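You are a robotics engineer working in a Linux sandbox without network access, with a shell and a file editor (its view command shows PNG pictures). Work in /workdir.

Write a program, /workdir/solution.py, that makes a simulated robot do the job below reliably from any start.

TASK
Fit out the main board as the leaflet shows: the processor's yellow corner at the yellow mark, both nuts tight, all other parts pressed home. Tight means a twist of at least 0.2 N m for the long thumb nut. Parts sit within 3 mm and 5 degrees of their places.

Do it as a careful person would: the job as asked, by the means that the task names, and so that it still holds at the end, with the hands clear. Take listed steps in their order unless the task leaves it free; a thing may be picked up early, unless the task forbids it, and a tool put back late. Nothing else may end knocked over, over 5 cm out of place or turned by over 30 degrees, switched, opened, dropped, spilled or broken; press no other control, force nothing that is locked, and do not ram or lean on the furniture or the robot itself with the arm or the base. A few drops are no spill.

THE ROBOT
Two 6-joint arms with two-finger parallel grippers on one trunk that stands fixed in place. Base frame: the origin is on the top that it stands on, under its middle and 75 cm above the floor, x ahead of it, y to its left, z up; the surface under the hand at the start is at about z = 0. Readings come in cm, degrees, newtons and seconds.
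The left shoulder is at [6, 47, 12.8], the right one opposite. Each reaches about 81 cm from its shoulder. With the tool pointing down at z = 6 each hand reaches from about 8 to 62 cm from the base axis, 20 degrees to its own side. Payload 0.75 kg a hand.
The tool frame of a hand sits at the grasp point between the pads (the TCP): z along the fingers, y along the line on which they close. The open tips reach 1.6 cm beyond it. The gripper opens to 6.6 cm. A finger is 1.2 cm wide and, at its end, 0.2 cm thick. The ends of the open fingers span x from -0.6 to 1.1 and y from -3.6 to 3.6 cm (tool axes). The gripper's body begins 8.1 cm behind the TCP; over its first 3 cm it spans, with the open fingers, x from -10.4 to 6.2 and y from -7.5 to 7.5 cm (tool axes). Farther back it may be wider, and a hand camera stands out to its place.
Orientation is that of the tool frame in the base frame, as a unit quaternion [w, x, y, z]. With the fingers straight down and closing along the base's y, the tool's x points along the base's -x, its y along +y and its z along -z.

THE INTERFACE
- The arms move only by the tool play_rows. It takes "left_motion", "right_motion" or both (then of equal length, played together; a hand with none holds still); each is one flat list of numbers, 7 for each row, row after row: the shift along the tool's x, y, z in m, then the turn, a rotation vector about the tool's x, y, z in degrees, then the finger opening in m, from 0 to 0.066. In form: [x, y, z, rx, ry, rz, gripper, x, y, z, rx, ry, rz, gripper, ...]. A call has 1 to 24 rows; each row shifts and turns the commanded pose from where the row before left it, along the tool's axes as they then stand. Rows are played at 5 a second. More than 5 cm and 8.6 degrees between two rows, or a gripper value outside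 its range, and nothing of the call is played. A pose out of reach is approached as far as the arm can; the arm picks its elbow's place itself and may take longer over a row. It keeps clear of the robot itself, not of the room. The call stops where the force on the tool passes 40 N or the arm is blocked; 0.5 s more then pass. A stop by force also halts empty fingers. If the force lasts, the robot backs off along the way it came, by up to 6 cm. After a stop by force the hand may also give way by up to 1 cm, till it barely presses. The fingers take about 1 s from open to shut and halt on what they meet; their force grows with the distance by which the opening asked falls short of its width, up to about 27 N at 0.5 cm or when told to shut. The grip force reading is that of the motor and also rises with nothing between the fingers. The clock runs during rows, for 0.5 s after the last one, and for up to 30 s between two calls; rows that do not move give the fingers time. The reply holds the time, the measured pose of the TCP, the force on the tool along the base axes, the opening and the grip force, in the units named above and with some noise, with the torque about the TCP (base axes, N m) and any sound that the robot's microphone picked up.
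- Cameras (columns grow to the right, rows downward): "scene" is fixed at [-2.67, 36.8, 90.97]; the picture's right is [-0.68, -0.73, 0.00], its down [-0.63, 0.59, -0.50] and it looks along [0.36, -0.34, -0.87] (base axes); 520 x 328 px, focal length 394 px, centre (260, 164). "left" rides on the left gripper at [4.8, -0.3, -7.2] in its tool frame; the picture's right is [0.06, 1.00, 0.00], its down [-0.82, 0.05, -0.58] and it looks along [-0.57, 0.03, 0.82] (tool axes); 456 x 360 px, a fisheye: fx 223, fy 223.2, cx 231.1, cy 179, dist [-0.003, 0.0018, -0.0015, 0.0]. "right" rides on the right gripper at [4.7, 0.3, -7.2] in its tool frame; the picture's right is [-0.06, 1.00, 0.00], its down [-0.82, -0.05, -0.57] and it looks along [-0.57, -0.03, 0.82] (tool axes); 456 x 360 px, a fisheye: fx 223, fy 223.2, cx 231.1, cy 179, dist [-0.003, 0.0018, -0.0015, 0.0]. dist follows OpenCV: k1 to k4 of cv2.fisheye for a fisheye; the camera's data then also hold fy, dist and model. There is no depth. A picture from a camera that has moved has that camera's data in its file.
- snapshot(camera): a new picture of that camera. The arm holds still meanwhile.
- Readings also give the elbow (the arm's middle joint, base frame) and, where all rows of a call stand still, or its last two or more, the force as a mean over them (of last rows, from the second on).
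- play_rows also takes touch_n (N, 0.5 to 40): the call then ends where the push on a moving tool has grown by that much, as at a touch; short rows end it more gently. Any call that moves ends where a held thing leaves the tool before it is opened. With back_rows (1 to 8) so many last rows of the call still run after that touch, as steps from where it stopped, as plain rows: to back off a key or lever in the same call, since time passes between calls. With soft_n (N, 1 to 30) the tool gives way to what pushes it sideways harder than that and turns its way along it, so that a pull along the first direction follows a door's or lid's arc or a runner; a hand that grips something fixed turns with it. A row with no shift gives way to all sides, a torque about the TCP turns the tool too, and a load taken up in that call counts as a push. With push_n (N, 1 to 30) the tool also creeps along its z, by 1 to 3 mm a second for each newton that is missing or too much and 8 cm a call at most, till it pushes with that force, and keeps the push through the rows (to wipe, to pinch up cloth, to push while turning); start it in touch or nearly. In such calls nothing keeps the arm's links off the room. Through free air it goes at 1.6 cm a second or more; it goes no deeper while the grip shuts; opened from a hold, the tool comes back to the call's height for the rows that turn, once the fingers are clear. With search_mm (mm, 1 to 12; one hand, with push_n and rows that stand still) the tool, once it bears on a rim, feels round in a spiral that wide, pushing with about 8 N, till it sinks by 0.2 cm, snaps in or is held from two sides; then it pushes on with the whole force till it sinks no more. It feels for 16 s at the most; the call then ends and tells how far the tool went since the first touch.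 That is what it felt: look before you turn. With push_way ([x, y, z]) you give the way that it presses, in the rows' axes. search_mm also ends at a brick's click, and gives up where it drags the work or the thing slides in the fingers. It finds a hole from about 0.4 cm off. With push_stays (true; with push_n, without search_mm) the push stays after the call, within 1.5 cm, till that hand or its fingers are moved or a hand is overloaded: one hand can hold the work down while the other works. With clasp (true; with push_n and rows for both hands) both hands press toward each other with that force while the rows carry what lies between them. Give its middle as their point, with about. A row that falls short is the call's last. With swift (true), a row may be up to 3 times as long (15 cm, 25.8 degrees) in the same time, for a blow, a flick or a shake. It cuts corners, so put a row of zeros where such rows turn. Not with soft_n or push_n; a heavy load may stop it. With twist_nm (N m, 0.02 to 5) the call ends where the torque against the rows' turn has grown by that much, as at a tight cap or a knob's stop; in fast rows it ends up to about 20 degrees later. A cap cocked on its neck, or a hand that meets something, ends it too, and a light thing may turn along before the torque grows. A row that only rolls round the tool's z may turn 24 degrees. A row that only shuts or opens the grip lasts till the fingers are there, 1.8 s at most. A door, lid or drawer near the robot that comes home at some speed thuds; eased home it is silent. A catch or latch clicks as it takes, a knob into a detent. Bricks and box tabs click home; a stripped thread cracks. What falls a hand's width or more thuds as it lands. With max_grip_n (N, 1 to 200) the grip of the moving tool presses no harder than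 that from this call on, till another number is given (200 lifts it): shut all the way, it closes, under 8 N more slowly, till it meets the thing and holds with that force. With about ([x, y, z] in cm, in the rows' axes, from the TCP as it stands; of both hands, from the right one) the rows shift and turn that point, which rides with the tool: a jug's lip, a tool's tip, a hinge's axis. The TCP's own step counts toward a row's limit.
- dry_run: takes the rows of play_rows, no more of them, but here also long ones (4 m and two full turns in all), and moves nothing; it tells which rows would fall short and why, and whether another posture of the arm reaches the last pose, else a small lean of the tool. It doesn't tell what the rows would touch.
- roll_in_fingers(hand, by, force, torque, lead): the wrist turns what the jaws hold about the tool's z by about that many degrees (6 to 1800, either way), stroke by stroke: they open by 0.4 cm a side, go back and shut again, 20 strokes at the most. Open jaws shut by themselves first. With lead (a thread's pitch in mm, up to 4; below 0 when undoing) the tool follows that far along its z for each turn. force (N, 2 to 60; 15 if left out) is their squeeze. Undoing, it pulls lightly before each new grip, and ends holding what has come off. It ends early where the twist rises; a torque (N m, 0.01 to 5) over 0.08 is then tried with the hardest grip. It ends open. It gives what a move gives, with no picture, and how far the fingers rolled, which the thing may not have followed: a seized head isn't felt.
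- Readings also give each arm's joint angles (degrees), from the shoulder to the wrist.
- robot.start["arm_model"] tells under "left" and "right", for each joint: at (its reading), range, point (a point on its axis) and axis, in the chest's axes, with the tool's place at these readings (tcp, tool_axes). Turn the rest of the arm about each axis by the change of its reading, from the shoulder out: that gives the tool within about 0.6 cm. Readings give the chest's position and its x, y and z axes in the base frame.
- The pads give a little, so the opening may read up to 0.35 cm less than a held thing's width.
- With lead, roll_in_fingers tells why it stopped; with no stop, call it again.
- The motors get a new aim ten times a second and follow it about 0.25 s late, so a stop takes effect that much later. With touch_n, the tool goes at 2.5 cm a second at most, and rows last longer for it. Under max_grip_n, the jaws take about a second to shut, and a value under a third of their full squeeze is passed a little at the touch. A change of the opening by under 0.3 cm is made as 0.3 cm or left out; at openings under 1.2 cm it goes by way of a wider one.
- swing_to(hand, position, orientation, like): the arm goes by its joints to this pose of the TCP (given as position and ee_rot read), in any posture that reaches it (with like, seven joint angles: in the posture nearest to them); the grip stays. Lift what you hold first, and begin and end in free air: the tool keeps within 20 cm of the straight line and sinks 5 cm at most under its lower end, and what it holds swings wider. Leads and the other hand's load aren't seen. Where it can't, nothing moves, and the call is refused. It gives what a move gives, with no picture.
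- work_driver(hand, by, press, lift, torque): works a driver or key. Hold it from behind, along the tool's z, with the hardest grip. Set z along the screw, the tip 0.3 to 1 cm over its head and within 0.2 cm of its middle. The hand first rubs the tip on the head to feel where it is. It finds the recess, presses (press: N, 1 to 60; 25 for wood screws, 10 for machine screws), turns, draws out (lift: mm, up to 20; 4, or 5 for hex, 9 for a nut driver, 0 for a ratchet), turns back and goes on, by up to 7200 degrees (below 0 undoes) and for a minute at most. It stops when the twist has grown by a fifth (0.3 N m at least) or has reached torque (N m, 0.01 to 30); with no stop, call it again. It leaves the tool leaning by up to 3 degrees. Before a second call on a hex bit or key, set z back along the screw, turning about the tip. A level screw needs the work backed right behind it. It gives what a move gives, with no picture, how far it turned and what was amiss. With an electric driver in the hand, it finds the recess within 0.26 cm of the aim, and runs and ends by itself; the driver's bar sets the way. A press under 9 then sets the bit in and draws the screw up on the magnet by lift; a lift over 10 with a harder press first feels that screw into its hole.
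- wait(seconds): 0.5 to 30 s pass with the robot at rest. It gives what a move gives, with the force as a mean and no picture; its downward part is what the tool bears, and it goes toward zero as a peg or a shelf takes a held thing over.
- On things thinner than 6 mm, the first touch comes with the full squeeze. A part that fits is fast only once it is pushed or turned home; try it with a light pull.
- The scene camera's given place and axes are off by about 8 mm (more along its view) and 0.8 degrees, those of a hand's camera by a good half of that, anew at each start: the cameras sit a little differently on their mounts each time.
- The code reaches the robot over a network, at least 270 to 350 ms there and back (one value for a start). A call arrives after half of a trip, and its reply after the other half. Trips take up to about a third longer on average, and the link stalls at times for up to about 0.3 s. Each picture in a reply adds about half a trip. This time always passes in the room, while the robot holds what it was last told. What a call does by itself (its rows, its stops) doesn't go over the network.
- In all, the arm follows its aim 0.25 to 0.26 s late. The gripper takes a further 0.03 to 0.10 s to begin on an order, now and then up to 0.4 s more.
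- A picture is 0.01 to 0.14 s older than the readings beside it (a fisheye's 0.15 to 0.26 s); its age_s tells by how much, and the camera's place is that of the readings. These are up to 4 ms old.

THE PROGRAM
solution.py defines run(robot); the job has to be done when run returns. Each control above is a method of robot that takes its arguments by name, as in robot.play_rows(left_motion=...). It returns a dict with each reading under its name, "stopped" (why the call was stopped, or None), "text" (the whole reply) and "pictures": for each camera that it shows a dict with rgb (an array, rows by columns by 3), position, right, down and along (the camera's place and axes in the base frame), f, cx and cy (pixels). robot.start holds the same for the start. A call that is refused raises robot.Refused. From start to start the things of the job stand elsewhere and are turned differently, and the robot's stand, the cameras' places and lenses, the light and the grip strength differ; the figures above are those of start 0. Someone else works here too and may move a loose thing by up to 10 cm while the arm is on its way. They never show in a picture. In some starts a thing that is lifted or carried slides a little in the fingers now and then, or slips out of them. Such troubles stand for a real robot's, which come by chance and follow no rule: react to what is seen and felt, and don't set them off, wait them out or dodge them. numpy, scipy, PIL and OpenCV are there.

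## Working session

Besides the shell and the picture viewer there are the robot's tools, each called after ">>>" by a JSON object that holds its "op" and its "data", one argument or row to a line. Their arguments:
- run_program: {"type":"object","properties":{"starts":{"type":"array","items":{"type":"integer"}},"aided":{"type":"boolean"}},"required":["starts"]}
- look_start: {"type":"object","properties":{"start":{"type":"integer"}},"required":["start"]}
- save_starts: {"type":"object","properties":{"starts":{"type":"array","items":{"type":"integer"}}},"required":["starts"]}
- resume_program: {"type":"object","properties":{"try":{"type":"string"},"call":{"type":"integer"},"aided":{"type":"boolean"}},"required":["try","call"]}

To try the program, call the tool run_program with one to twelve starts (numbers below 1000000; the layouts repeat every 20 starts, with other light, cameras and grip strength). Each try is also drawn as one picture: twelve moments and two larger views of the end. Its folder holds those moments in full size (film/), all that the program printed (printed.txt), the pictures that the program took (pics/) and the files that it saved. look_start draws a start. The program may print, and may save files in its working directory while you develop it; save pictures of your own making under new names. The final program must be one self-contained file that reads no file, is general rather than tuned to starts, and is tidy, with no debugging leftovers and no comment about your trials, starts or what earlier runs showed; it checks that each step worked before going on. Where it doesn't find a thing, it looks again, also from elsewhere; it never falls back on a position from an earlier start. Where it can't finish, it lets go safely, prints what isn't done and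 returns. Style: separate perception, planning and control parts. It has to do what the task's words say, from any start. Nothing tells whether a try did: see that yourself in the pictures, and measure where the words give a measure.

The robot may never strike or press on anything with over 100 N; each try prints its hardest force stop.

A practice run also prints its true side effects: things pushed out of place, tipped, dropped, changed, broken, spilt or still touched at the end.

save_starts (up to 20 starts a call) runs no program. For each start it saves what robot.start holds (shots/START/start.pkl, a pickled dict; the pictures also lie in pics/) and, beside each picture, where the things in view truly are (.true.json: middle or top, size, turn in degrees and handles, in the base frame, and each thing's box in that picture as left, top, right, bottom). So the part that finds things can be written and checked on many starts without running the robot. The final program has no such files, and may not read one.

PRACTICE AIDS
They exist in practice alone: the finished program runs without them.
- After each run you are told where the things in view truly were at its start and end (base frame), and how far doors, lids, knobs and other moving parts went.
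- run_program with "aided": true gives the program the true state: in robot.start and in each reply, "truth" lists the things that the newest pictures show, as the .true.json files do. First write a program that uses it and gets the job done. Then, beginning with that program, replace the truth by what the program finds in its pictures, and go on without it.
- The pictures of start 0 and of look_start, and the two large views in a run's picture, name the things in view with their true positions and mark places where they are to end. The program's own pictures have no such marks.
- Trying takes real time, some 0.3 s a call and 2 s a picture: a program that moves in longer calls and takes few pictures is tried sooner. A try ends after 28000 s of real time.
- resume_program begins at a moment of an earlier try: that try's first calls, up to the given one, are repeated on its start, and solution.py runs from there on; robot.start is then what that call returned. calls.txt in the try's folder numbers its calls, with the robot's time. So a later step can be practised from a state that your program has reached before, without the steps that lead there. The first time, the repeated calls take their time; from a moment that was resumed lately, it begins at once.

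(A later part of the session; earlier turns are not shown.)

```bash
cd /workdir; cat src/p_arm.py src/r_skills.py src/t_job.py
```

```text
# ======================================================================================
# Control: one arm
# ======================================================================================


class Trouble(Exception):
    """A step did not work out."""


class Arm:
    """Drives one arm through postures, allowing for the joints' sag and for the slack that their friction leaves."""

    LEVER = np.array([50, 50, 35, 20, 20, 5])
    STIFFNESS = np.array([300, 300, 260, 100, 90, 10])
    SAG = np.radians([0, 0.158, 0.135, 0.7, 0.5, 0])

    def __init__(self, robot, side, chain):
        self.robot, self.side, self.chain = robot, side, chain
        self.snapped = False
        self.read(robot.start)
        self.aim, self.bias, self.extra, self.way = self.q.copy(), np.zeros(6), np.zeros(6), np.zeros(6)
        self.opening = WIDEST

    def read(self, reply):
        self.reply = reply
        self.q = self.chain.inverse(read_pose(reply, self.side))
        self.width = reply[self.side + "_width"]
        for sound in re.findall("snap|pop", reply["text"].partition("heard")[2]):
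            self.snapped = sound == "snap"

    def slack(self, q):
        return np.radians([0.1, 0.13 + 0.1 * self.chain.load(q)[1], 0.38, 0.12, 0.14, 0.15])

    def neutral(self, q):
        """The aim that holds a posture with no joint about to slip."""
        return q + self.bias - self.SAG * self.chain.load(q)

    def rows(self, aims, still):
        rows, last = [], self.chain.forward(self.aim)
        for M in self.chain.forward(aims):
            step, last = inv(last) @ M, M
            rows.append(np.round([*step[:3, 3] / 100, *np.degrees(rotvec(step)), self.opening / 100], 8))
        return rows + [[0, 0, 0, 0, 0, 0, self.opening / 100]] * still

    def play(self, aims, still=1, **options):
        """Plays one row for each aim; tells whether all of them ran."""
        aims = np.clip(np.reshape(aims, (-1, 6)), self.chain.low + 0.005, self.chain.high - 0.005)
        rows = self.rows(aims, still)
        for first in range(0, len(rows), 24):
            motion = [float(value) for row in rows[first:first + 24] for value in row]
            self.read(self.robot.play_rows(**{self.side + "_motion": motion}, **options))
            if self.reply["stopped"]:
                self.aim = self.q.copy()
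                return False
            if "out of reach" in self.reply["text"]:
                self.relax()
                return False
        self.aim = aims[-1] if len(aims) else self.aim
        return True

    def follow(self, path, pace=3.5, free=True):
        """Moves through the postures of a path, at no more than pace cm a row; in free air it learns from how far it fell short."""
        start, slack = self.q.copy(), self.slack(path[-1])
        joint, way, leads = start, np.zeros(6), []
        postures = between_postures([start] + list(path), 0.004)
        for q in postures:
            moved = np.abs(q - joint) * self.LEVER > 0.03
            way, joint = np.where(moved, np.sign(q - joint), way), np.where(moved, q, joint)
            self.extra = self.extra * ((way == self.way) | (way == 0))
            leads.append(np.where(way * (q - joint) > 0, 0, joint - q) + way * (slack + self.extra))
        aims, last, chosen = between_postures([self.aim, *(self.neutral(postures) + leads)], 0.006), self.chain.forward(self.aim), []
        for k, M in enumerate(self.chain.forward(aims)[:-1]):
            if np.linalg.norm(M[:3, 3] - last[:3, 3]) > pace or angle(inv(last) @ M) > min(6.5, 3 * pace + 1):
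                chosen, last = chosen + [k], M
        if not self.play(aims[chosen + [-1]]):
            return False
        short, far = np.clip(path[-1] - self.q, -0.02, 0.02) * (way != 0) * free, np.abs(path[-1] - start) > 0.03
        self.bias += 0.3 * short * far
        self.extra = np.clip(self.extra + np.where(far, 0.4, 0.6) * way * short, -0.6 * slack, 0.012)
        self.way = np.where(way != 0, way, self.way)
        return True

    def relax(self):
        """Commands the present pose outright: the arm stops bearing on anything, and its aim is known again."""
        self.aim = self.neutral(self.q)
        M = self.chain.forward(self.aim)
        x, y, z, w = Rotation.from_matrix(M[:3, :3]).as_quat().tolist()
        self.read(self.robot.swing_to(hand=self.side, position=M[:3, 3].tolist(), orientation=[w, x, y, z],
                                      like=self.reply[self.side + "_joint angles"]))

    def grip(self, opening):
        self.opening = opening
        self.play([], 2)

    def give(self, force):
        """How far the joints' aims must lead for the fingertips to push straight down with a force."""
        heights = (self.chain.forward(self.q + 1e-4 * np.eye(7, 6)) @ [*TIP, 1])[:, 2]
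        return force * (heights[6] - heights[:6]) / 1e-2 / self.STIFFNESS

    def bear(self, goal, force):
        """Heads for a posture, pushes straight down there and eases off again."""
        lead, rest = self.give(force), self.neutral(goal)
        loaded = rest + lead + 0.5 * np.sign(lead) * self.slack(goal)
        self.play([*np.linspace(self.aim, rest, 3)[1:], *np.linspace(rest, loaded, 5)[1:], loaded, loaded, loaded, rest])

    def twist(self, postures, torque):
        """Gives the fingers time, then goes through postures; tells whether the twist rose to the torque on the way."""
        aims = self.neutral(postures)
        return not self.play([aims[0]] * 3 + list(aims[1:]), twist_nm=torque) and "torque grew" in self.reply["text"]

    def torque(self):
        """The twist that the hand puts on what it holds, about the tool's z."""
        return -self.chain.forward(self.q)[:3, 2] @ self.reply[self.side + "_ft_torque"]
# ======================================================================================
# Control: handling the parts
# ======================================================================================

HOVER = 3.0


def has_strayed(tool, planned):
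    return np.linalg.norm(apply(tool, TIP) - apply(planned, TIP)) > 0.35 or angle(inv(tool) @ planned) > 8


class Hands(Body):
    """Takes parts up, sets them down and hands them over."""

    def close_on(self, side, part, grasp):
        arm, tool, opening = self.arms[side], self.tool(side), self.arms[side].opening
        arm.grip(0.0)
        if not -0.45 < arm.width - grasp.widths[0] < 0.25:
            if arm.width < 0.2:
                part.ghosts.append(part.middle())
            arm.grip(opening)
            raise Trouble("the fingers did not meet the part as they should")
        return Hold(side, part, grasp, tool)

    def still_holds(self):
        hold = self.hold
        return self.arms[hold.side].width > max(hold.grasp.widths[0] - 0.6, 0.25)

    def see_held(self):
        hold = self.hold
        if not self.still_holds():
            raise Trouble("the part has left the fingers")
        view = self.look(hold.side)
        return hold.update(self.scene, view, self.tool(hold.side))

    def see_resting(self, side, part):
        """Checks with a new picture that a part is where it is thought to be."""
        view = self.look(side)
        if not confirm(self.scene, part, view):
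            part.lose()
            part.views = [view]
            raise Trouble("the part is not where it should be")

    def pick(self, part, move):
        side, grasp = move.side, move.grasp
        part.pose = move.site
        target = part.pose @ grasp.poses[0]
        self.arms[side].opening = Room(self.scene, part).opening_for(target, grasp, 1.8)
        self.travel(side, self.eyes.posture(side, shift(HOVER * Z) @ target))
        self.see_resting(side, part)
        if has_strayed(part.pose @ grasp.poses[0], target):
            return
        part.doubt()
        self.approach(side, part.pose @ grasp.poses[0], (1.3, 0.45, 0, 0))
        self.hold, part.fast = self.close_on(side, part, grasp), False
        self.rise(side, HOVER)
        self.see_held()

    def release(self):
        hold, tool = self.hold, self.tool(self.hold.side)
        opening = self.room().opening_for(shift(0.2 * Z) @ tool, hold.grasp, LEEWAY)
        self.hold, hold.part.pose = None, hold.carried(tool)
        hold.part.doubt()
        self.arms[hold.side].grip(opening)

    def hover_over(self, site, height):
        """Carries the held part over a site; tells whether it still sits in the fingers as was reckoned."""
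        hold, target = self.hold, self.hold.tool_for(site)
        self.travel(hold.side, self.eyes.posture(hold.side, shift(height * Z) @ target))
        self.see_held()
        return not has_strayed(hold.tool_for(site), target)

    def lowest_lift(self, site):
        """How near to a site the fingers let the held part be lowered."""
        lifts = np.arange(0, 1.0, 0.05)
        tools = np.array([shift(lift * Z) @ self.hold.tool_for(site) for lift in lifts[:-1]])
        return lifts[np.argmax(np.r_[self.room().hand_gap(tools, self.hold.grasp.widths[0], -1), 0] >= 0)]

    def stage(self, site):
        hold = self.hold
        if self.hover_over(site, 2.2):
            self.approach(hold.side, hold.tool_for(site), self.lowest_lift(site) + np.array([0.8, 0.25, -0.1]))
            self.release()
            self.rise(hold.side, HOVER)
            self.see_resting(hold.side, hold.part)

    def hand_over(self, move):
        hold, taker, grasp = self.hold, move.side, move.grasp
        part, giver = hold.part, hold.side
        self.travel(giver, self.eyes.posture(giver, hold.tool_for(move.site)))
        self.see_held()
        target = part.pose @ grasp.poses[0]
        back = -target[:3, 2]
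        self.arms[taker].opening = min(grasp.widths[0] + 1.2, WIDEST)
        self.swing(taker, self.eyes.posture(taker, shift(7 * back) @ target))
        self.approach(taker, target, (3.5,), back)
        view = self.look(taker)
        fit = fit_pose([view], part.kind.solid, part.pose, surroundings(self.scene, part) + [self.hand(giver)], spread(0.15, 1.5))
        part.pose = fit.pose if fit.support > 0.4 else part.pose
        self.approach(taker, part.pose @ grasp.poses[0], (1.5, 0.5, 0), back)
        try:
            self.hold = self.close_on(taker, part, grasp)
            self.arms[giver].grip(hold.grasp.openings()[0])
        finally:
            empty = other(self.hold.side)
            self.glide(empty, self.tool(empty) @ shift(-6 * Z))
        self.see_held()

    def recover(self):
        """Brings the hands into free air and settles what they hold."""
        hold = self.hold
        if hold and not self.still_holds():
            hold.part.pose = hold.carried(self.tool(hold.side))
            hold.part.lose()
            self.hold = None
        for side, arm in self.arms.items():
            if not self.holds(side) and arm.opening < arm.width - 0.3:
                arm.grip(min(arm.width + LEEWAY, WIDEST))
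            if self.room().hand_gap(self.tool(side)[None], arm.width, 2)[0] < 1 or self.holds(side):
                self.rise(side, 2.0)
        if self.hold:
            self.see_held()
# ======================================================================================
# The job
# ======================================================================================


def is_near(part, seat, aside, above):
    """Whether a part stands the right way round and no farther than that from its seat."""
    offset = part.middle() - apply(seat, part.kind.middle())
    return np.linalg.norm(offset[:2]) < aside and offset[2] < above and \
        any(angle(inv(seat @ S) @ part.pose) < 12 for S in part.kind.symmetries())


def is_home(part, seat):
    if part.kind in (PROCESSOR, SINK):
        return is_near(part, seat, 0.2, 0.2)
    return part.fast and is_near(part, seat, 0.45, 0.4)


class Job(Fitter):
    """Works through the leaflet."""

    SETBACKS = 12

    def explore(self):
        self.find_kit()
        views = self.survey()
        self.scene.map_ground(views, self.eyes.calibration.base())
        find_parts(self.scene, self.scene.parts, views, self.rng)

    def bring_home(self, part, seat, setbacks):
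        planner, pressed = None, False
        for _ in range(16):
            hold = self.hold
            if not hold:
                self.locate(part)
                if is_home(part, seat):
                    return
                square_up(self.scene, part)
            planner = planner or Planner(self.eyes, self.scene, part, seat, lambda n: self.rng.uniform(0, 0.4 * setbacks, n))
            if hold:
                move = planner.onward(hold.side, hold.grasp, hold.misses)
            elif is_near(part, seat, 0.3, part.kind.entry) and (part.kind is NUT or (part.kind.forces and not pressed)):
                move, pressed = planner.fasten(), True
            else:
                move = planner.pick(part.pose)
            if move is None:
                raise Trouble("there is no way to its seat")
            if move.action == "pick":
                self.pick(part, move)
            elif move.action == "stage":
                self.stage(move.site)
            elif move.action == "hand over":
                self.hand_over(move)
            elif move.action == "seat":
                self.put_in(move.site)
                pressed = False
            else:
                self.fasten(part, move)
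        raise Trouble("the part does not get nearer to its seat")

    def install(self, name, kind, seat):
        """Does one step, trying again after a setback; tells whether it is done."""
        part = min((p for p in self.scene.parts if p.kind is kind and p.step is None), key=lambda p: (p.pose is None, not p.sure))
        for setbacks in range(self.SETBACKS):
            try:
                if setbacks:
                    self.recover()
                self.bring_home(part, seat, setbacks)
                part.pose, part.step = seat, name
                return True
            except Trouble as trouble:
                print(f"{name}: {trouble}")
        return False
```

```bash
cd /workdir; cat src/s_fitting.py src/l_plan.py
```

```text
# ======================================================================================
# Control: putting the parts in
# ======================================================================================

NUT_OPENING, SEATED, TIGHT = 3.3, 0.2, 0.32

# Tries at a socket: the turn in degrees, the spiral's radius and the force. A round part's turn is not known so well.
TRIES = [(0, 0.22, 3), (0, 0.34, 5)]
ROUND_TRIES = [(yaw, 0.22, 4) for yaw in (0, 6, -6, 12, -12)]


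class Fitter(Hands):
    """Lays, presses and screws parts into their seats."""

    def offset(self, site):
        """Where the held part's foot is, counted from its seat."""
        return self.hold.carried(self.tool(self.hold.side))[:3, 3] - site[:3, 3]

    def line_up(self, site, height):
        """Lowers the held part till its foot is centred at a height over its seat."""
        hold = self.hold
        self.approach(hold.side, hold.tool_for(site), (height + 0.5, height))
        for _ in range(3):
            if np.linalg.norm(self.offset(site)[:2]) > 0.05:
                self.trim(hold.side, hold.grasp.poses[0], site)

    def lay_in(self, site):
        """Lowers a loose-fitting part between its guides, as far as the fingers can go."""
        hold, lowest = self.hold, self.lowest_lift(site)
        self.line_up(site, max(hold.part.kind.entry, lowest) + 0.2)
        self.approach(hold.side, hold.tool_for(site), (lowest,))

    def wriggle(self, site, radius, force):
        """Lets the held part bear lightly on its socket's rim, while the wrist leads its foot round in a spiral."""
        hold = self.hold
        arm, share = self.arms[hold.side], np.linspace(0, 1, 73)[1:]
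        heights = np.interp(share, (0, 0.1), (self.offset(site)[2], min(hold.part.kind.entry - 0.05, self.offset(site)[2])))
        radii = np.interp(share, (0.15, 0.25, 0.88, 1), (0, 0.05, radius, 0))
        places = site[:2, 3] + radii[:, None] * np.c_[np.cos(28 * share), np.sin(28 * share)]
        postures = self.eyes.posture(hold.side, np.array([shift(height * Z) for height in heights]) @ hold.tool_for(site))
        postures = self.steer(hold.side, postures, inv(hold.grasp.poses[0])[:3, 3], places)
        if not arm.follow(postures + np.outer(np.interp(share, (0.1, 0.25), (0, force)), arm.give(1)), 0.1, free=False):
            raise Trouble("the hand was stopped")

    def is_in(self, site, height):
        """Looks whether the held part stands upright in its socket, with its foot below a height over its seat."""
        self.see_held()
        offset = self.offset(site)
        return offset[2] < height and np.linalg.norm(offset[:2]) < 0.3 and self.hold.part.pose[2, 2] > 0.98

    def press(self, side, target, forces):
        """Pushes the tool down toward a pose, harder step by step till something snaps, and takes up its sideways drift."""
        arm, drift = self.arms[side], np.zeros(3)
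        for force in forces:
            if not arm.snapped:
                arm.bear(self.eyes.posture(side, shift(-drift) @ target), force)
                drift += np.clip(apply(self.tool(side), TIP) - apply(target, TIP), -0.3, 0.3) * [1, 1, 0]

    def feel_in(self, site):
        """Feels the held part into its socket and pushes it on; tells whether it may be let go."""
        hold = self.hold
        kind, arm = hold.part.kind, self.arms[hold.side]
        arm.snapped = False
        for attempt, (yaw, radius, force) in enumerate(ROUND_TRIES if kind is BEEPER else TRIES):
            turned, target = site @ pose(turn(Z, yaw)), hold.tool_for(site)
            if attempt:
                self.rise(hold.side, 1.2)
                self.see_held()
                if has_strayed(hold.tool_for(site), target):
                    return False
            self.line_up(turned, kind.entry + 0.3)
            self.wriggle(turned, radius, force)
            if self.offset(site)[2] < kind.entry - 0.1:
                self.press(hold.side, hold.tool_for(turned), kind.forces)
            if arm.snapped or ((hold.part.misses or not kind.snaps()) and kind is not BEEPER and self.is_in(site, kind.entry - 0.3)):
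                return True
        return False

    def put_in(self, site):
        hold = self.hold
        side, part = hold.side, hold.part
        part.hints["seat"] = site
        if not self.hover_over(site, part.kind.entry + 1.5):
            return
        if part.kind is PROCESSOR:
            self.lay_in(site)
        elif not self.feel_in(site):
            hold.miss()
            raise Trouble("the part did not go into its socket")
        if part.kind is NUT:
            self.screw_on(side, part, site)
        else:
            self.release()
        self.withdraw(side, part, site)

    def withdraw(self, side, part, site):
        """Takes the hand off a part at its seat and checks on the part; one that has snapped in and not popped out again is home."""
        self.rise(side, HOVER)
        if self.arms[side].snapped and part.kind.snaps():
            part.pose, part.fast, part.sure = site, True, True
        else:
            self.see_resting(side, part)

    def fasten(self, part, move):
        """Screws or presses home a part that stands loose in its socket."""
        side, arm, target = move.side, self.arms[move.side], move.site @ move.grasp.poses[0]
        arm.opening, arm.snapped = NUT_OPENING if part.kind is NUT else move.grasp.widths[0], False
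        self.travel(side, self.eyes.posture(side, shift(HOVER * Z) @ target))
        self.see_resting(side, part)
        part.doubt()
        if part.kind is NUT:
            self.approach(side, target, (2.0, 1.0, 0.3))
            self.screw_on(side, part, move.site)
        else:
            height = part.pose[2, 3] - move.site[2, 3]
            self.approach(side, target, (height + 0.7, height + 0.15))
            self.trim(side, shift(-TIP), target @ shift(TIP))
            self.press(side, target, part.kind.forces + (part.kind.forces[-1] + 5,))
        self.withdraw(side, part, move.site)

    def straddle(self, side, site):
        """Sets the open fingers round the nut's head, with their tips just above the heat sink."""
        for _ in range(6):
            tips = self.tool(side) @ shift(TIP)
            goal = pose(between(tips[:3, 2], -Z) @ tips[:3, :3], site[:3, 3] + NUT_GRIP * Z)
            error = difference(tips, goal)
            if np.linalg.norm(error[:2]) > 0.5:
                self.rise(side, 2.0)
                self.approach(side, goal @ shift(-TIP), (1.6, 0.6))
            elif abs(error[2]) > 0.5 or np.linalg.norm(error[3:]) > 0.035:
                self.glide(side, goal @ shift(-TIP), 0.4)
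            elif abs(error[2]) > 0.2:
                self.trim(side, shift(-TIP), goal, (2, 3, 4))
            else:
                return

    def orbit(self, side, site, end):
        """Postures that turn the last joint to an angle, while the middle of the fingertips stays over the site."""
        q = self.arms[side].q
        return self.steer(side, np.linspace(q, np.r_[q[:5], end], 2 + int(abs(end - q[5]) / 0.14)), TIP, site[:2, 3])

    def tighten(self, side, site):
        """Turns the gripped nut on in small steps, since a stop on torque springs back; tells whether it bears the full twist."""
        arm = self.arms[side]
        for _ in range(16):
            if arm.q[5] > arm.chain.high[5] - 0.15 or not arm.play([arm.neutral(self.orbit(side, site, arm.q[5] + 0.1)[-1])], 3):
                break
            if arm.torque() > TIGHT:
                return True
        return False

    def screw_on(self, side, part, site):
        """Turns a nut, which the hand holds or straddles, stroke by stroke till it is tight."""
        arm = self.arms[side]
        part.pose = site
        part.doubt()
        for _ in range(12):
            if not self.hold:
                self.straddle(side, site)
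            arm.twist(self.orbit(side, site, arm.chain.low[5] + 0.15), SEATED)
            if not self.hold:
                self.straddle(side, site)
            self.hold, arm.opening = None, 0.0
            part.fast = arm.twist(self.orbit(side, site, arm.chain.high[5] - 0.15), SEATED) and self.tighten(side, site)
            if arm.width < 1.9 or part.fast:
                break
            arm.opening = NUT_OPENING
            arm.play([arm.neutral(arm.q)], 2)
        arm.grip(NUT_OPENING)
# ======================================================================================
# Planning: from where a part lies to its seat
# ======================================================================================


def other(side):
    return SIDES[1 - SIDES.index(side)]


def free_spots(room, radius):
    """Level, open places to set a part down on: the best one of each of a few zones."""
    heights, step = room.levels[0, ::5, ::5], 5 * CELL
    x, y = np.meshgrid(*(CORNER[k] + step * np.arange(heights.shape[k]) for k in (0, 1)), indexing="ij")

    def highest(image, reach):
        return cv2.dilate(image, cv2.getStructuringElement(cv2.MORPH_ELLIPSE, (2 * round(reach / step) + 1,) * 2))

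    tops = room.levels[3, ::5, ::5]
    level = (highest(tops, radius + 0.5) + highest(-heights, radius + 1.0) < 0.05) & (heights < MAT_TOP + 0.05)
    crowd = sum(np.clip(highest(tops, reach) - heights - 0.5 * (reach - 2), 0, 3) / reach for reach in (2.5, 4, 6, 9))
    spots = []
    for x0, y0 in ((-20, 0), (-17, 20), (-17, -20), (2, 24), (2, -24)):
        score = np.where(level, crowd + 0.04 * np.hypot(x - x0, y - y0), np.inf)
        best = np.unravel_index(score.argmin(), score.shape)
        spots += [np.array([x[best], y[best], heights[best]])] if score[best] < 2 else []
    return spots


@dataclass
class Move:
    """What to do next: the action, the pose of the part for it, and the hand and grasp that take it there or over."""
    cost: float
    action: str
    site: np.ndarray
    side: str
    grasp: Grasps


class Planner:
    """Finds the cheapest way to a part's seat: straight there, or with changes of grasp on the table or between the hands."""

    STAGING, HANDOVER = 2.0, 3.0

    def __init__(self, eyes, scene, part, seat, whim):
        """whim gives random extra costs, so that a new attempt need not repeat a failed one."""
        self.eyes, self.kind, self.room = eyes, part.kind, Room(scene, part)
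        self.seat, self.symmetries, self.grasps = seat, part.kind.symmetries(), grasps_of(part.kind)
        self.own = {side: self.grasps.costs + whim(len(self.grasps)) for side in SIDES}
        self.values = {side: self.own[side] + self.seat_costs(side, self.grasps).min(0) for side in SIDES}
        self.stages, self.takers = [], None

    def site_costs(self, side, sites, grasps, scant=False):
        """What it costs to grip or let go at sites that are tilted alike, by site, symmetry and grasp.

        scant: the fingers open less, and the margins round the hand shrink."""
        turned, up, chain = grasps.turned(self.symmetries), sites[0][2, :3], self.eyes.calibration.chains[side]
        costs = np.full((len(sites), len(turned)), np.inf)
        askew = 0.72 if len(sites) == 1 else 0.14 if self.kind.rolls() else 0.25
        usable = np.flatnonzero((turned.poses[:, :3, 2] @ up < -0.45) & (np.abs(turned.poses[:, :3, 1] @ up) < askew))
        usable = usable[slips_off(self.kind, turned[usable], up)] if len(usable) else usable
        tools = np.asarray(sites)[:, None] @ turned.poses[usable]
        margin = np.minimum(*(chain.margin(self.eyes.posture(side, shift(height * Z) @ tools)) for height in (0, 3)))
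        i, j = np.nonzero(margin > 1)
        gap = self.room.hand_gap(tools[i, j], turned.openings(SCANT if scant else LEEWAY)[usable[j]], -scant)
        i, j, gap = i[gap > 0], j[gap > 0], gap[gap > 0]
        gap = np.minimum(gap, self.room.hand_gap(tools[i, j], turned.widths[usable[j]], -scant))
        cramped = self.room.hand_gap(tools[i, j], turned.openings()[usable[j]], 1) < 0
        lean = np.arccos(-tools[i, j, 2, 2].clip(-1, 1)) ** 2 + 4 * tools[i, j, 2, 1] ** 2
        cost = 1.5 * np.exp(-margin[i, j] / 7) + 0.8 * (1 - gap / 0.2).clip(0) + 0.7 * cramped + 0.4 * lean
        costs[i, usable[j]] = np.where(gap > 0, cost, np.inf)
        return costs.reshape(len(sites), len(self.symmetries), len(grasps))

    def eased_costs(self, side, sites, grasps, ways):
        """The least cost over several ways: how far above the site, whether with scant room, and what that adds."""
        return np.min([self.site_costs(side, shift(lift * Z) @ sites, grasps, scant) + extra for lift, scant, extra in ways], axis=0)

    def seat_costs(self, side, grasps):
        """What it costs to put the part in, by symmetry and grasp. Pressing does the last of the way."""
        lean = np.degrees(np.arccos(-grasps.poses[:, 2, 2].clip(-1, 1)))
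        tips = grasps.poses[:, :3, :3] @ TIP + grasps.poses[:, :3, 3]
        costs = 1.0 * (lean / 45) ** 2 + 0.3 * np.linalg.norm(tips[:, :2], axis=1) + 4 * grasps.poses[:, 2, 1] ** 2
        if self.kind is NUT:
            costs = np.where((lean < 8) & (grasps.widths > 2), costs, np.inf)
        ways = [(0, False, 0), (0.25, False, 0.4)]
        if len(grasps) == 1:
            ways.append((0.6 if self.kind is PROCESSOR else 0.3, True, 1))
        return costs + self.eased_costs(side, [self.seat], grasps, ways)[0]

    def meetings(self, side, givers):
        """Costs of handing the part over in the air, by giver and taker; and for a single giver its poses, by taker."""
        takers, first = self.takers, SIDES.index(side)
        cosine = givers.poses[:, :3, 2] @ takers.poses[:, :3, 2].T
        costs, sites = np.full(cosine.shape, np.inf), np.zeros((len(takers), 4, 4))
        i, j = np.nonzero((cosine < 0.3) & (cosine > -0.6) & slips_off(self.kind, givers, -givers.poses[:, :3, 2])[:, None])
        gap = np.concatenate([hands_gap(givers[i[k:k + 2000]], takers[j[k:k + 2000]]) for k in range(0, len(i), 2000)] + [[]])
        i, j, gap = i[gap > 0.1], j[gap > 0.1], gap[gap > 0.1]
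        a, b = givers.poses[i, :3, 2], takers.poses[j, :3, 2]
        up, left = -unit(a + b), unit(b - a) * (1 - 2 * first)
        axes = np.stack([np.cross(left, up), left, up], 1)
        for pitch, roll in itertools.product((0, -25), (0, -18, 18)):
            M = np.tile(np.eye(4), (len(i), 1, 1))
            M[:, :3, :3] = turn(Y, pitch) @ turn(X, roll) @ axes
            M[:, :3, 3] = np.array([28, 0, 19]) - M[:, :3, :3] @ self.kind.middle()
            M = self.eyes.calibration.base() @ M
            margin = np.minimum(*(self.eyes.calibration.chains[s].margin(self.eyes.posture(s, M @ G))
                                  for s, G in ((side, givers.poses[i]), (other(side), takers.poses[j]))))
            cost = np.where(margin > 10, self.HANDOVER + 3 * np.exp(-margin / 10) + (1 - gap / 0.8).clip(0), np.inf)
            better = cost < costs[i, j]
            costs[i[better], j[better]], sites[j[better]] = cost[better], M[better]
        return costs, sites

    def widen(self):
        """Takes changes of grasp into the reckoning."""
        kind, grasps = self.kind, self.grasps
        spots = free_spots(self.room, np.linalg.norm(kind.solid.high - kind.middle()))
        for rest in kind.rests if spots else []:
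            sites = np.array([shift(spot) @ pose(turn(Z, yaw)) @ rest for spot in spots
                              for yaw in range(0, 360 // (kind.turns if abs(rest[2, 2]) > 0.99 else 1), 45)])
            self.stages.append((sites, self.STAGING + (0.15 / kind.firmness(rest[:3, :3])) ** 2 * (not kind.rolls()), None))
        tables = [{side: self.site_costs(side, sites, grasps).min(1) for side in SIDES} for sites, _, _ in self.stages]
        firm = (np.abs(grasps.poses[:, :3, 2]).max(1) > 0.99) & (kind is not PROCESSOR)
        self.taking = np.flatnonzero(firm & slips_off(kind, grasps, -grasps.poses[:, :3, 2]) & (grasps.costs < 1.5))
        some = self.symmetries[::max(1, kind.turns // 4)]
        self.takers, self.taking = grasps[self.taking].turned(some), np.tile(self.taking, len(some))
        pairs = {side: self.meetings(side, grasps)[0] if len(self.takers) else np.zeros((len(grasps), 0)) for side in SIDES}
        for _ in range(3):
            self.stages = [(sites, cost, np.min([(table[s] + self.values[s]).min(1) for s in SIDES], axis=0))
                           for (sites, cost, _), table in zip(self.stages, tables)]
            for side in SIDES:
                ways = [(table[side] + onward[:, None]).min(0) + cost for (_, cost, onward), table in zip(self.stages, tables)]
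                ways.append((pairs[side] + self.values[other(side)][self.taking]).min(1, initial=np.inf))
                self.values[side] = np.minimum(self.values[side], self.own[side] + np.min(ways, axis=0))

    def best(self, moves, good):
        """The cheapest of the moves that a function lists, looking at changes of grasp only if none is good."""
        move = min(moves(), key=lambda m: m.cost)
        if move.cost > good and self.takers is None:
            self.widen()
            move = min(moves(), key=lambda m: m.cost)
        return move if np.isfinite(move.cost) else None

    def pick(self, site):
        """How to take up the part where it lies."""
        tables = {side: self.eased_costs(side, [site], self.grasps, [(0, False, 0), (0, True, 2.5)])[0] for side in SIDES}

        def moves():
            for side in SIDES:
                total = tables[side] + self.values[side]
                s, g = np.unravel_index(total.argmin(), total.shape)
                yield Move(total[s, g], "pick", site @ self.symmetries[s], side, self.grasps[[g]])

        return self.best(moves, 5.0)

    def fasten(self):
        """How to reach the part in its seat: round a nut's head, or with both fingertips spread along the top of any other."""
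        kind, nut, poses = self.kind, self.kind is NUT, []
        size = kind.solid.high - kind.solid.low
        along = 90 * (size[0] > size[1] + 0.1)
        width, height = (2.4, NUT_GRIP) if nut else (np.clip(size[:2].max() - 1.0, 0, 5.4), kind.solid.high[2])
        for yaw, lean in itertools.product(range(0, 360, 15 if kind.rolls() else 360 // max(kind.turns, 2)), (0,) if nut else (0, -15, 15, -30, 30)):
            R = turn(Z, along + yaw) @ DOWN @ turn(Y, lean)
            lowest = TIP - 0.5 * np.sign(R[2, 0].round(3)) * X
            poses.append(pose(R, height * Z - R @ lowest))
        touches = Grasps(np.array(poses), np.full(len(poses), width), np.zeros(len(poses)))
        costs = np.array([self.site_costs(side, [self.seat], touches, not nut)[0, 0] for side in SIDES])
        costs += 20 * (1 + touches.poses[:, 2, 2])
        s, t = np.unravel_index(costs.argmin(), costs.shape)
        return Move(costs[s, t], "fasten", self.seat, SIDES[s], touches[[t]]) if np.isfinite(costs[s, t]) else None

    def onward(self, side, grasp, misses):
        """What to do with the part when it is held so, and has missed its seat so often."""
        def moves():
            costs = self.seat_costs(side, grasp)[:, 0] + misses ** 2
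            yield Move(costs.min(), "seat", self.seat @ self.symmetries[costs.argmin()], side, grasp)
            for sites, cost, values in self.stages:
                ways = [(0, False, 0), (0.3, False, 0.7), (0.9, True, 4)]
                total = self.eased_costs(side, sites, grasp, ways)[..., 0] + np.minimum(values, 30)[:, None] + cost
                k, s = np.unravel_index(total.argmin(), total.shape)
                yield Move(total[k, s], "stage", sites[k] @ self.symmetries[s], side, grasp)
            if self.takers is not None and len(self.takers):
                costs, sites = self.meetings(side, grasp)
                total = costs[0] + self.values[other(side)][self.taking]
                k = total.argmin()
                yield Move(total[k], "hand over", sites[k], other(side), self.takers[[k]])

        return self.best(moves, 4.5)
```

```bash
cd /workdir; cat dev/h.py dev/full.py dev/t32.py dev/t33.py dev/t36.py dev/tp.py; cat dev/lg.sh
```

```text
"""harness: logging proxy, checkpoints"""
from st import *
import eng, traceback, resource
LOG=open('log.txt','a',buffering=1)
def log(*a): print(*a,file=LOG)
CUR={}
class Proxy:
    def __init__(s,robot,n=0): s.r=robot; s.n=n; s.start=robot.start; s.Refused=robot.Refused; s.t=0
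    def __getattr__(s,name):
        f=getattr(s.r,name)
        def g(**k):
            t0=time.time(); r=f(**k); CUR[name]=CUR.get(name,0)+time.time()-t0; s.n+=1; s.truth=r.get('truth') or getattr(s,'truth',None); s.last=r; s.t=r.get('time_s',s.t)
            o={a:(len(b)//7 if a.endswith('motion') else b) for a,b in k.items() if a!='push_way'}
            extra=[l for l in r['text'].split('\n') if l.strip() and 'joints allow' not in l and not l.startswith('stopped') and not any(l.startswith(p) for p in ('time_s','left_','right_','chest','stops so far','stopped in'))] if name!='snapshot' else []
            if extra or r.get('stopped') or 'push_n' in k: log(f'   [{s.n}] {name} {o} {(r.get("stopped") or "").replace("the commanded pose is now the measured one","SYNC")} ',' / '.join(extra)[:400])
            return r
        return g
def checkpoint(W,name,**extra):
    r=W.robot; W.robot=None
    for a in W.arms.values(): a.robot=None; a.reply={k:v for k,v in a.reply.items() if k not in('pictures',)}
    pickle.dump((W,r.n,extra),open(f'cp_{name}.pkl','wb')); log('CHECKPOINT',name,'call',r.n)
    W.robot=r
    for a in W.arms.values(): a.robot=r
def restore(robot,path):
    W,n,extra=pickle.load(open(path,'rb')); W.robot=Proxy(robot,n)
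    for a in W.arms.values(): a.robot=W.robot
    return W,extra
def desc(m):
    T=m.site@m.grasp.poses[0]; return f"{m.action[:5]} {m.side[0]} w{m.grasp.widths[0]:.1f} t{np.degrees(np.arccos(-T[2,2])):.0f}{'lo' if T[2,0]<-0.2 else ''} c{m.cost:.1f}"+(f" @{m.site[0,3]:.0f},{m.site[1,3]:.0f} up{m.site[2,:3].round(1).tolist()}" if m.action=='stage' else '')
def fmt(d): return '[%.2f %.2f %.2f | %.1f %.1f %.1f]'%(*d[:3],*np.degrees(d[3:]))
SHOTS=[]
def shot(W,view,part,label):
    SHOTS.append((overlay(view,[(part.kind.solid,part.pose)],surroundings(W.scene,part),2,part.middle(),75 if part.kind.solid.radius<4.5 else 130)[::1],label))
    ims=[cv2.resize(i,(300,300),interpolation=cv2.INTER_AREA) for i,_ in SHOTS[-1:]]; im=ims[0].copy(); cv2.putText(im,f'{W.robot.n} {label}',(3,13),0,0.45,(255,0,0),1)
    os.makedirs('shots',exist_ok=True); cv2.imwrite(f'shots/{W.robot.n:04d}.png',im[...,::-1]); SHOTS.clear()
_look=Body.look
def look2(self,side):
    v=_look(self,side); CUR['view']=v; CUR['W']=self; return v
Body.look=look2
_confirm=eng.confirm
def tr(W,part):
    T=getattr(W.robot,'truth',None)
    if not T or 'o' not in CUR: return ''
    T=T['things'] if isinstance(T,dict) else T
    c=[t for t in T if KIND.get(NAMES.get(t['name'])) is part.kind]
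    if not c: return 'T-'
    t=min(c,key=lambda t:np.linalg.norm(np.array(t['centre'])-CUR['o']-part.middle())); d=part.middle()-np.array(t['centre'])+CUR['o']
    return 'T err[%.2f %.2f %.2f] yaw %d/%.0f tilt %d/%.0f'%(*d,t['yaw'],np.degrees(np.arctan2(part.pose[1,0],part.pose[0,0])),t['tilt'],np.degrees(np.arccos(min(1,part.pose[2,2]))))
START=int(os.getcwd().split('start')[-1]) if 'start' in os.getcwd() else 0
CUR['o']=np.array([37.5,3+{4:-5,5:-5,12:-10,14:-10,17:-10,19:-10,18:10}.get(START%20,0),0])
def dump(tag,scene,part,view,**k):
    os.makedirs('data',exist_ok=True); T=getattr(CUR['W'].robot,'truth',None)
    pickle.dump(dict(view=view,poses=[p.pose for p in scene.parts],i=scene.parts.index(part),truth=T,o=CUR['o'],**k),open(f"data/{CUR['W'].robot.n:04d}_{tag}.pkl",'wb'))
def confirm2(scene,part,view):
    dump('confirm',scene,part,view); M=part.pose; r=_confirm(scene,part,view); log('  confirm',r,part.sure,'located',view.located,fmt(difference(part.pose,M)),tr(CUR['W'],part)); shot(CUR['W'],view,part,'confirm'); return r
eng.confirm=confirm=confirm2
_update=Hold.update
def update2(self,scene,view,tool):
    dump('held',scene,self.part,view,tool=tool,grasp=self.grasp,cov=self.covariance); r=_update(self,scene,view,tool); log(f'  held {r} sup {self.fit.support:.2f} n {self.fit.count} located {view.located}',fmt(self.change) if r else '',f'w {CUR["W"].arms[self.side].width:.2f}',tr(CUR['W'],self.part)); shot(CUR['W'],view,self.part,'held'); return r
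Hold.update=update2
_glide=Body.glide
def glide2(self,side,M,*a,**k):
    _glide(self,side,M,*a,**k); log(f'   glide {self.robot.n} err',fmt(difference(self.tool(side),M)),'F',self.arms[side].reply[side+'_force'])
Body.glide=glide2

def observe(W,side,target,label,n=1,dist=13,half=2.5,taken=None):
    taken=[] if taken is None else taken; ims=[]
    for i in range(n):
        g=viewpoint(W.eyes,W.room(),side,W.arms[side].q,np.array(target,float),dist,taken,W.rng,-0.5,2.0)
        W.swing(side,g); v=W.look(side); taken.append(unit(v.pose[:3,3]-target)); snap(W,v,target,label,half)
def snap(W,v,target,label,half=2.5):
    im=np.clip(look(v,target,half,300),0,255).astype(np.uint8); cv2.putText(im,f'{W.robot.n} {label}',(3,13),0,0.45,(255,0,0),1)
    os.makedirs('shots',exist_ok=True); cv2.imwrite(f'shots/{W.robot.n:04d}.png',im[...,::-1])

def wrap(cls,name,before=None,after=None):
    f=getattr(cls,name)
    def g(self,*a,**k):
        if before: before(self,*a,**k)
        r=f(self,*a,**k)
        if after: after(self,r,*a,**k)
        return r
    setattr(cls,name,g)
for _n in ('onward','pick','fasten'): wrap(Planner,_n,None,lambda P,m,*a:(log(' >',CUR['W'].robot.n,desc(m) if m else 'NO MOVE'),CUR.update(site=m.site) if m else 0))
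def _held(): W=CUR['W']; return fmt(difference(W.hold.carried(W.tool(W.hold.side)),CUR['site'])) if W.hold else ''
def _tip(A): return (apply(CUR['W'].tool(A.side),TIP)-CUR['site'][:3,3]).round(2)
wrap(Fitter,"wriggle",lambda W,s,*a:log('   wriggle from',_held()),lambda W,r,s,*a:log('   wriggled to',_held(),W.arms[W.hold.side].snapped))
wrap(Arm,'torque',None,lambda A,r:log('   torque %.2f q6 %.0f w %.2f'%(r,np.degrees(A.q[5]),A.width),tr(CUR['W'],CUR['part'])))
wrap(Arm,'bear',None,lambda A,r,g,f:log('   bore',f,'to',_held() or _tip(A),A.snapped))
wrap(Arm,'twist',None,lambda A,r,*a,**k:log('   twist',r,'q6 %.0f'%np.degrees(A.q[5]),_tip(A),'w',A.width,A.reply[A.side+'_ft_torque'][2],tr(CUR['W'],CUR['part'])))
wrap(Body,'trim',None,lambda W,r,side,grip,goal,*a:log('   trim',W.robot.n,fmt(difference(W.tool(side)@inv(grip),goal))))
wrap(Job,'bring_home',lambda W,p,*a:CUR.update(part=p,W=W))
wrap(Body,'locate',lambda W,p:None if p.sure else log(' > locate',W.robot.n,p.place),lambda W,r,p:log('  at',p.middle().round(2),'up',p.pose[2,:3].round(2),p.sure))
wrap(Hands,'close_on',lambda W,side,*a:CUR.update(t0=W.tool(side)),lambda W,r,side,p,g:log('   closed',fmt(difference(CUR['t0'],p.pose@g.poses[0])),'then',fmt(difference(W.tool(side),CUR['t0']))))
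SL=[]
_follow=Arm.follow
def follow2(A,path,*a,**k):
    q0=A.q.copy(); r=_follow(A,path,*a,**k)
    if r:
        with open('follow.pkl','ab') as f: pickle.dump((A.robot.n,A.side,q0,np.array(path[-2:]),A.aim.copy(),A.q.copy(),A.bias.copy(),A.chain.load(A.q)),f)
    return r
Arm.follow=follow2
eng.print=lambda *a:log('!!',CUR['W'].robot.n,*a)
_fp=eng.find_parts
def fp2(scene,parts,views,rng):
    if len(parts)>1: pickle.dump(views,open('views.pkl','wb'))
    _fp(scene,parts,views,rng)
    if len(parts)==1: p=parts[0]; log('   find',len(views),'views',None if p.pose is None else (p.middle().round(2),p.pose[2,:3].round(2),p.sure,tr(CUR['W'],p)))
eng.find_parts=fp2
def steps(W,names=None,first=0):
    for i,(n,k,s) in enumerate(STEPS):
        if i<first or (names and i not in names): continue
        log('STEP',i,n,'call',W.robot.n,'t',W.robot.t,time.strftime('%H:%M:%S'),'rss %d cpu %.0f rows %.0f snap %.0f'%(resource.getrusage(0).ru_maxrss/1024,time.process_time(),CUR.get('play_rows',0),CUR.get('snapshot',0))); checkpoint(W,str(i))
        if not W.install(n,k,shift(s)):
            log('FAILED',n); break
def guarded(f):
    def run(robot):
        try: f(robot)
        except Exception: log(traceback.format_exc())
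    return run
import sys; sys.path.insert(0,'/workdir/dev')
from h import *
@guarded
def run(robot):
    W=Job(Proxy(robot)); CUR['W']=W; W.SETBACKS=7
    W.explore(); steps(W)
    for s in SIDES: W.park(s)
    log('END',W.robot.n,W.robot.t,time.strftime('%H:%M:%S'),'rss %d cpu %.0f'%(resource.getrusage(0).ru_maxrss/1024,time.process_time()))
import os,sys; os.chdir('/tmp'); sys.path.insert(0,'/workdir/dev')
from h import *
import glob
eng.find_parts=eng.find_parts.__globals__['_fp'] if '_fp' in eng.find_parts.__globals__ else eng.find_parts
fs=sorted(glob.glob('/workdir/runs/02[45]_start*/views.pkl'))
fs=[f for f in fs if len(sys.argv)<3 or f.split('start')[1].split('/')[0] in sys.argv[2:]]
for f in fs[int(sys.argv[1])::2] if sys.argv[1]!='a' else fs:
    s=int(f.split('start')[1].split('/')[0]); V=pickle.load(open(f,'rb')); T=truth(s); out=[]; t=time.time()
    W,n,x=pickle.load(open(glob.glob(f[:-9]+'cp_[0s].pkl')[0],'rb')); S=W.scene
    S.parts=[Part(k) for _,k,_ in STEPS]; S.floor=Scene().floor; tr_={}
    _b=eng.sightings
    def sg(scene,part,*a):
        for g in _b(scene,part,*a):
            if g: tr_.setdefault(part,[]).append((min([np.linalg.norm(apply(g.pose,g.kind.middle())-c) for kk,c,_ in T if kk is g.kind]+[99]),g.trust()))
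            yield g
    eng.sightings=sg; eng.find_parts(S,S.parts,V,W.rng); eng.sightings=_b
    for p in S.parts:
        if p.pose is None: out.append(NAME[p.kind]+' MISSING'); continue
        m=p.middle(); d,tt=min([(np.linalg.norm(m-c),q['tilt']) for kk,c,q in T if kk is p.kind]+[(99,0)]); dt=abs(tt-np.degrees(np.arccos(p.pose[2,2].clip(-1,1))))*(d<99)
        if not p.sure or 0.25<d<99 or dt>8 or any(1<e<99 and q>0.66 for e,q in tr_[p]): out.append(f"{NAME[p.kind][:8]} {'S' if p.sure else 'u'} d{d:.1f} t{dt:.0f} "+' '.join(f'{"*"*int(e<1)}{q:.2f}'.replace('0.','.') for e,q in tr_[p]))
    pickle.dump([p.pose for p in S.parts],open(f'/tmp/found_{s}.pkl','wb'))
    print(s,round(time.time()-t),'s:',' | '.join(out),flush=True)
import os,sys; os.chdir('/tmp'); sys.path.insert(0,'/workdir/dev')
from h import *
import glob
ims=[];L=[]
for a in sys.argv[1:]:
    s,i,*k=map(int,a.split(':')); V=pickle.load(open(glob.glob(f'/workdir/runs/02[45]_start{s}/views.pkl')[0],'rb')); P=pickle.load(open(f'found_{s}.pkl','rb')); kind=STEPS[i][1]
    c=apply(P[i],kind.middle()) if P[i] is not None else [c for kk,c,_ in truth(s)+truth(s) if kk is kind][0]
    B=[(KIT,np.eye(4))]+[(STEPS[j][1].solid,M) for j,M in enumerate(P) if M is not None and j!=i]+GROUND
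    for v in best_views(V,c,3):
        ims.append(cv2.resize(overlay(v,[(kind.solid,P[i])] if P[i] is not None else [],B,4,c,32 if kind.solid.radius<4.5 else 80),(256,256),interpolation=cv2.INTER_AREA)); L.append(f'{a} {np.linalg.norm(v.pose[:3,3]-c):.0f}cm')
grid(ims,6,'a',labels=L)
import os,sys; os.chdir('/tmp'); sys.path.insert(0,'/workdir/dev')
from ph import *
import glob,collections
by=collections.defaultdict(list)
for f in sorted(glob.glob('/workdir/runs/024_*/data/*_confirm.pkl')):
    D=pickle.load(open(f,'rb')); i=D['i']; kind=STEPS[i][1]; v=D['view']
    bodies=[(KIT,np.eye(4))]+[(STEPS[j][1].solid,M) for j,M in enumerate(D['poses']) if M is not None and j!=i]+GROUND
    s=refine(kind,D['poses'][i],[v],bodies,reaches=(6,4,3,2),information=spread(0.1,2.5))
    by[NAME[kind]].append((*feats(kind,s.pose,[v],bodies),s.edges,f.split('/')[-3][9:]+'/'+f[-15:-12]))
for k,L in by.items(): L.sort(key=lambda r:r[3]); print(k[:7].ljust(7),' | '.join('%.1f %.1f %.1f %.2f e%.2f %s'%r for r in L[:4]).replace('0.','.'))
import sys,json,glob; sys.path.insert(0,'/workdir/dev')
from eng import *
NAMES={'processor':'processor','heat sink':'heat sink','processor fan':'fan','long thumb nut':'first nut','blue memory module':'first memory module','green network card':'green card','red sound card':'red card','chipset cooler':'chipset cooler','black beeper':'beeper','orange firmware module':'orange module','purple security module':'purple module','teal flash module':'teal module','yellow loopback plug':'first yellow plug','white loopback plug':'white plug'}
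KIND={n:k for n,k,_ in STEPS}; NAME={}
for n,k,_ in STEPS: NAME.setdefault(k,n.replace('first ',''))
def truth(s):
    T={}
    for f in glob.glob(f'/workdir/shots/{s%20}/pics/*.true.json'):
        for t in json.load(open(f))['things']: T[(t['name'],tuple(t['centre']))]=t
    dy=[t for t in T.values() if t['name']=='processor'][0]['centre'][1]+16.5; o=np.array([37.5,3+dy,0])
    return [(KIND[NAMES[t['name']]],np.array(t['centre'])-o,t) for t in T.values() if t['name'] in NAMES]
def surveys(): return sorted(glob.glob('/workdir/runs/00[89]*/survey.pkl'),key=lambda f:int(f.split('start')[1].split('/')[0]))
if __name__=='__main__':
  for f in surveys():
    s=int(f.split('start')[1].split('/')[0])
    if str(s) not in sys.argv[1:]: continue
    V,D=load_views(f); S=Scene(); S.map_ground(V); T=truth(s); kinds=list(NAME); rng=np.random.default_rng(0); t=time.time()
    P=likely_places(S,V,kinds,4); print(s,'places',round(time.time()-t,1)); B=[(KIT,np.eye(4))]+GROUND; H=cv2.erode(S.floor,np.ones((3,3)))
    for k in kinds:
        t=time.time(); out=[]
        for p in P[k]:
            g=sight(k,p,V,B,H,rng)
            if g is None: out.append('-'); continue
            m=apply(g.pose,k.middle()); d=min([np.linalg.norm(m-c) for kk,c,_ in T if kk is k]+[99])
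            out.append(f"{'*' if d<1 else ''}({m[0]:.0f},{m[1]:.0f}) {g.colour:.2f} {g.edges:.2f}"+(f' d{d:.2f}' if d<1 else ''))
        print('  ',NAME[k][:10].ljust(10),' | '.join(out),round(time.time()-t,1))
#!/bin/bash
# usage: lg.sh RUN FROMCALL TOCALL [all]   (compact log)
f=$(ls -d /workdir/runs/$1*|head -1)/log.txt
python3 - "$f" "${2:-0}" "${3:-99999}" "$4" <<'P'
import sys,re
f,a,b,al=sys.argv[1],int(sys.argv[2]),int(sys.argv[3]),sys.argv[4]; n=0
for l in open(f):
    l=l.rstrip(); m=re.match(r'(?: > (?:locate )?|!! |   \[|   glide |   trim |STEP.* call )(\d+)',l)
    if m: n=int(m.group(1))
    if not a<=n<=b or l.startswith('CHECK') or (not al and re.match('   (trim|glide)',l)) or l.startswith('  at '): continue
    for x,y in ((r'stopped in row \d+ \(\w+ hand\): ',''),('play_rows ',''),(r"'\w+_motion': \d+(, )?",''),('located True ',''),('True sup ',''),("'",''),(r' t [\d.]+ \d\d:.*',''),(r'(?<![\d])0\.(\d)',r'.\1'),(r'-\.00?\b','0'),(r'\.00?\b(?!\d)',''),(' +',' '),('located False','noloc'),('True True','ok'),('T err','T'),(r'\{\} ',''),('wriggled to','wr>'),('wriggle from','wr<'),(' False$',''),('the part ','')):
        l=re.sub(x,y,l) if x!=r'\.00?\b(?!\d)' else re.sub(r'(?<=\d)\.0\b(?!\d)','',l).replace(' .00',' 0').replace('[.00','[0')
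    print(l[:150])
P
```

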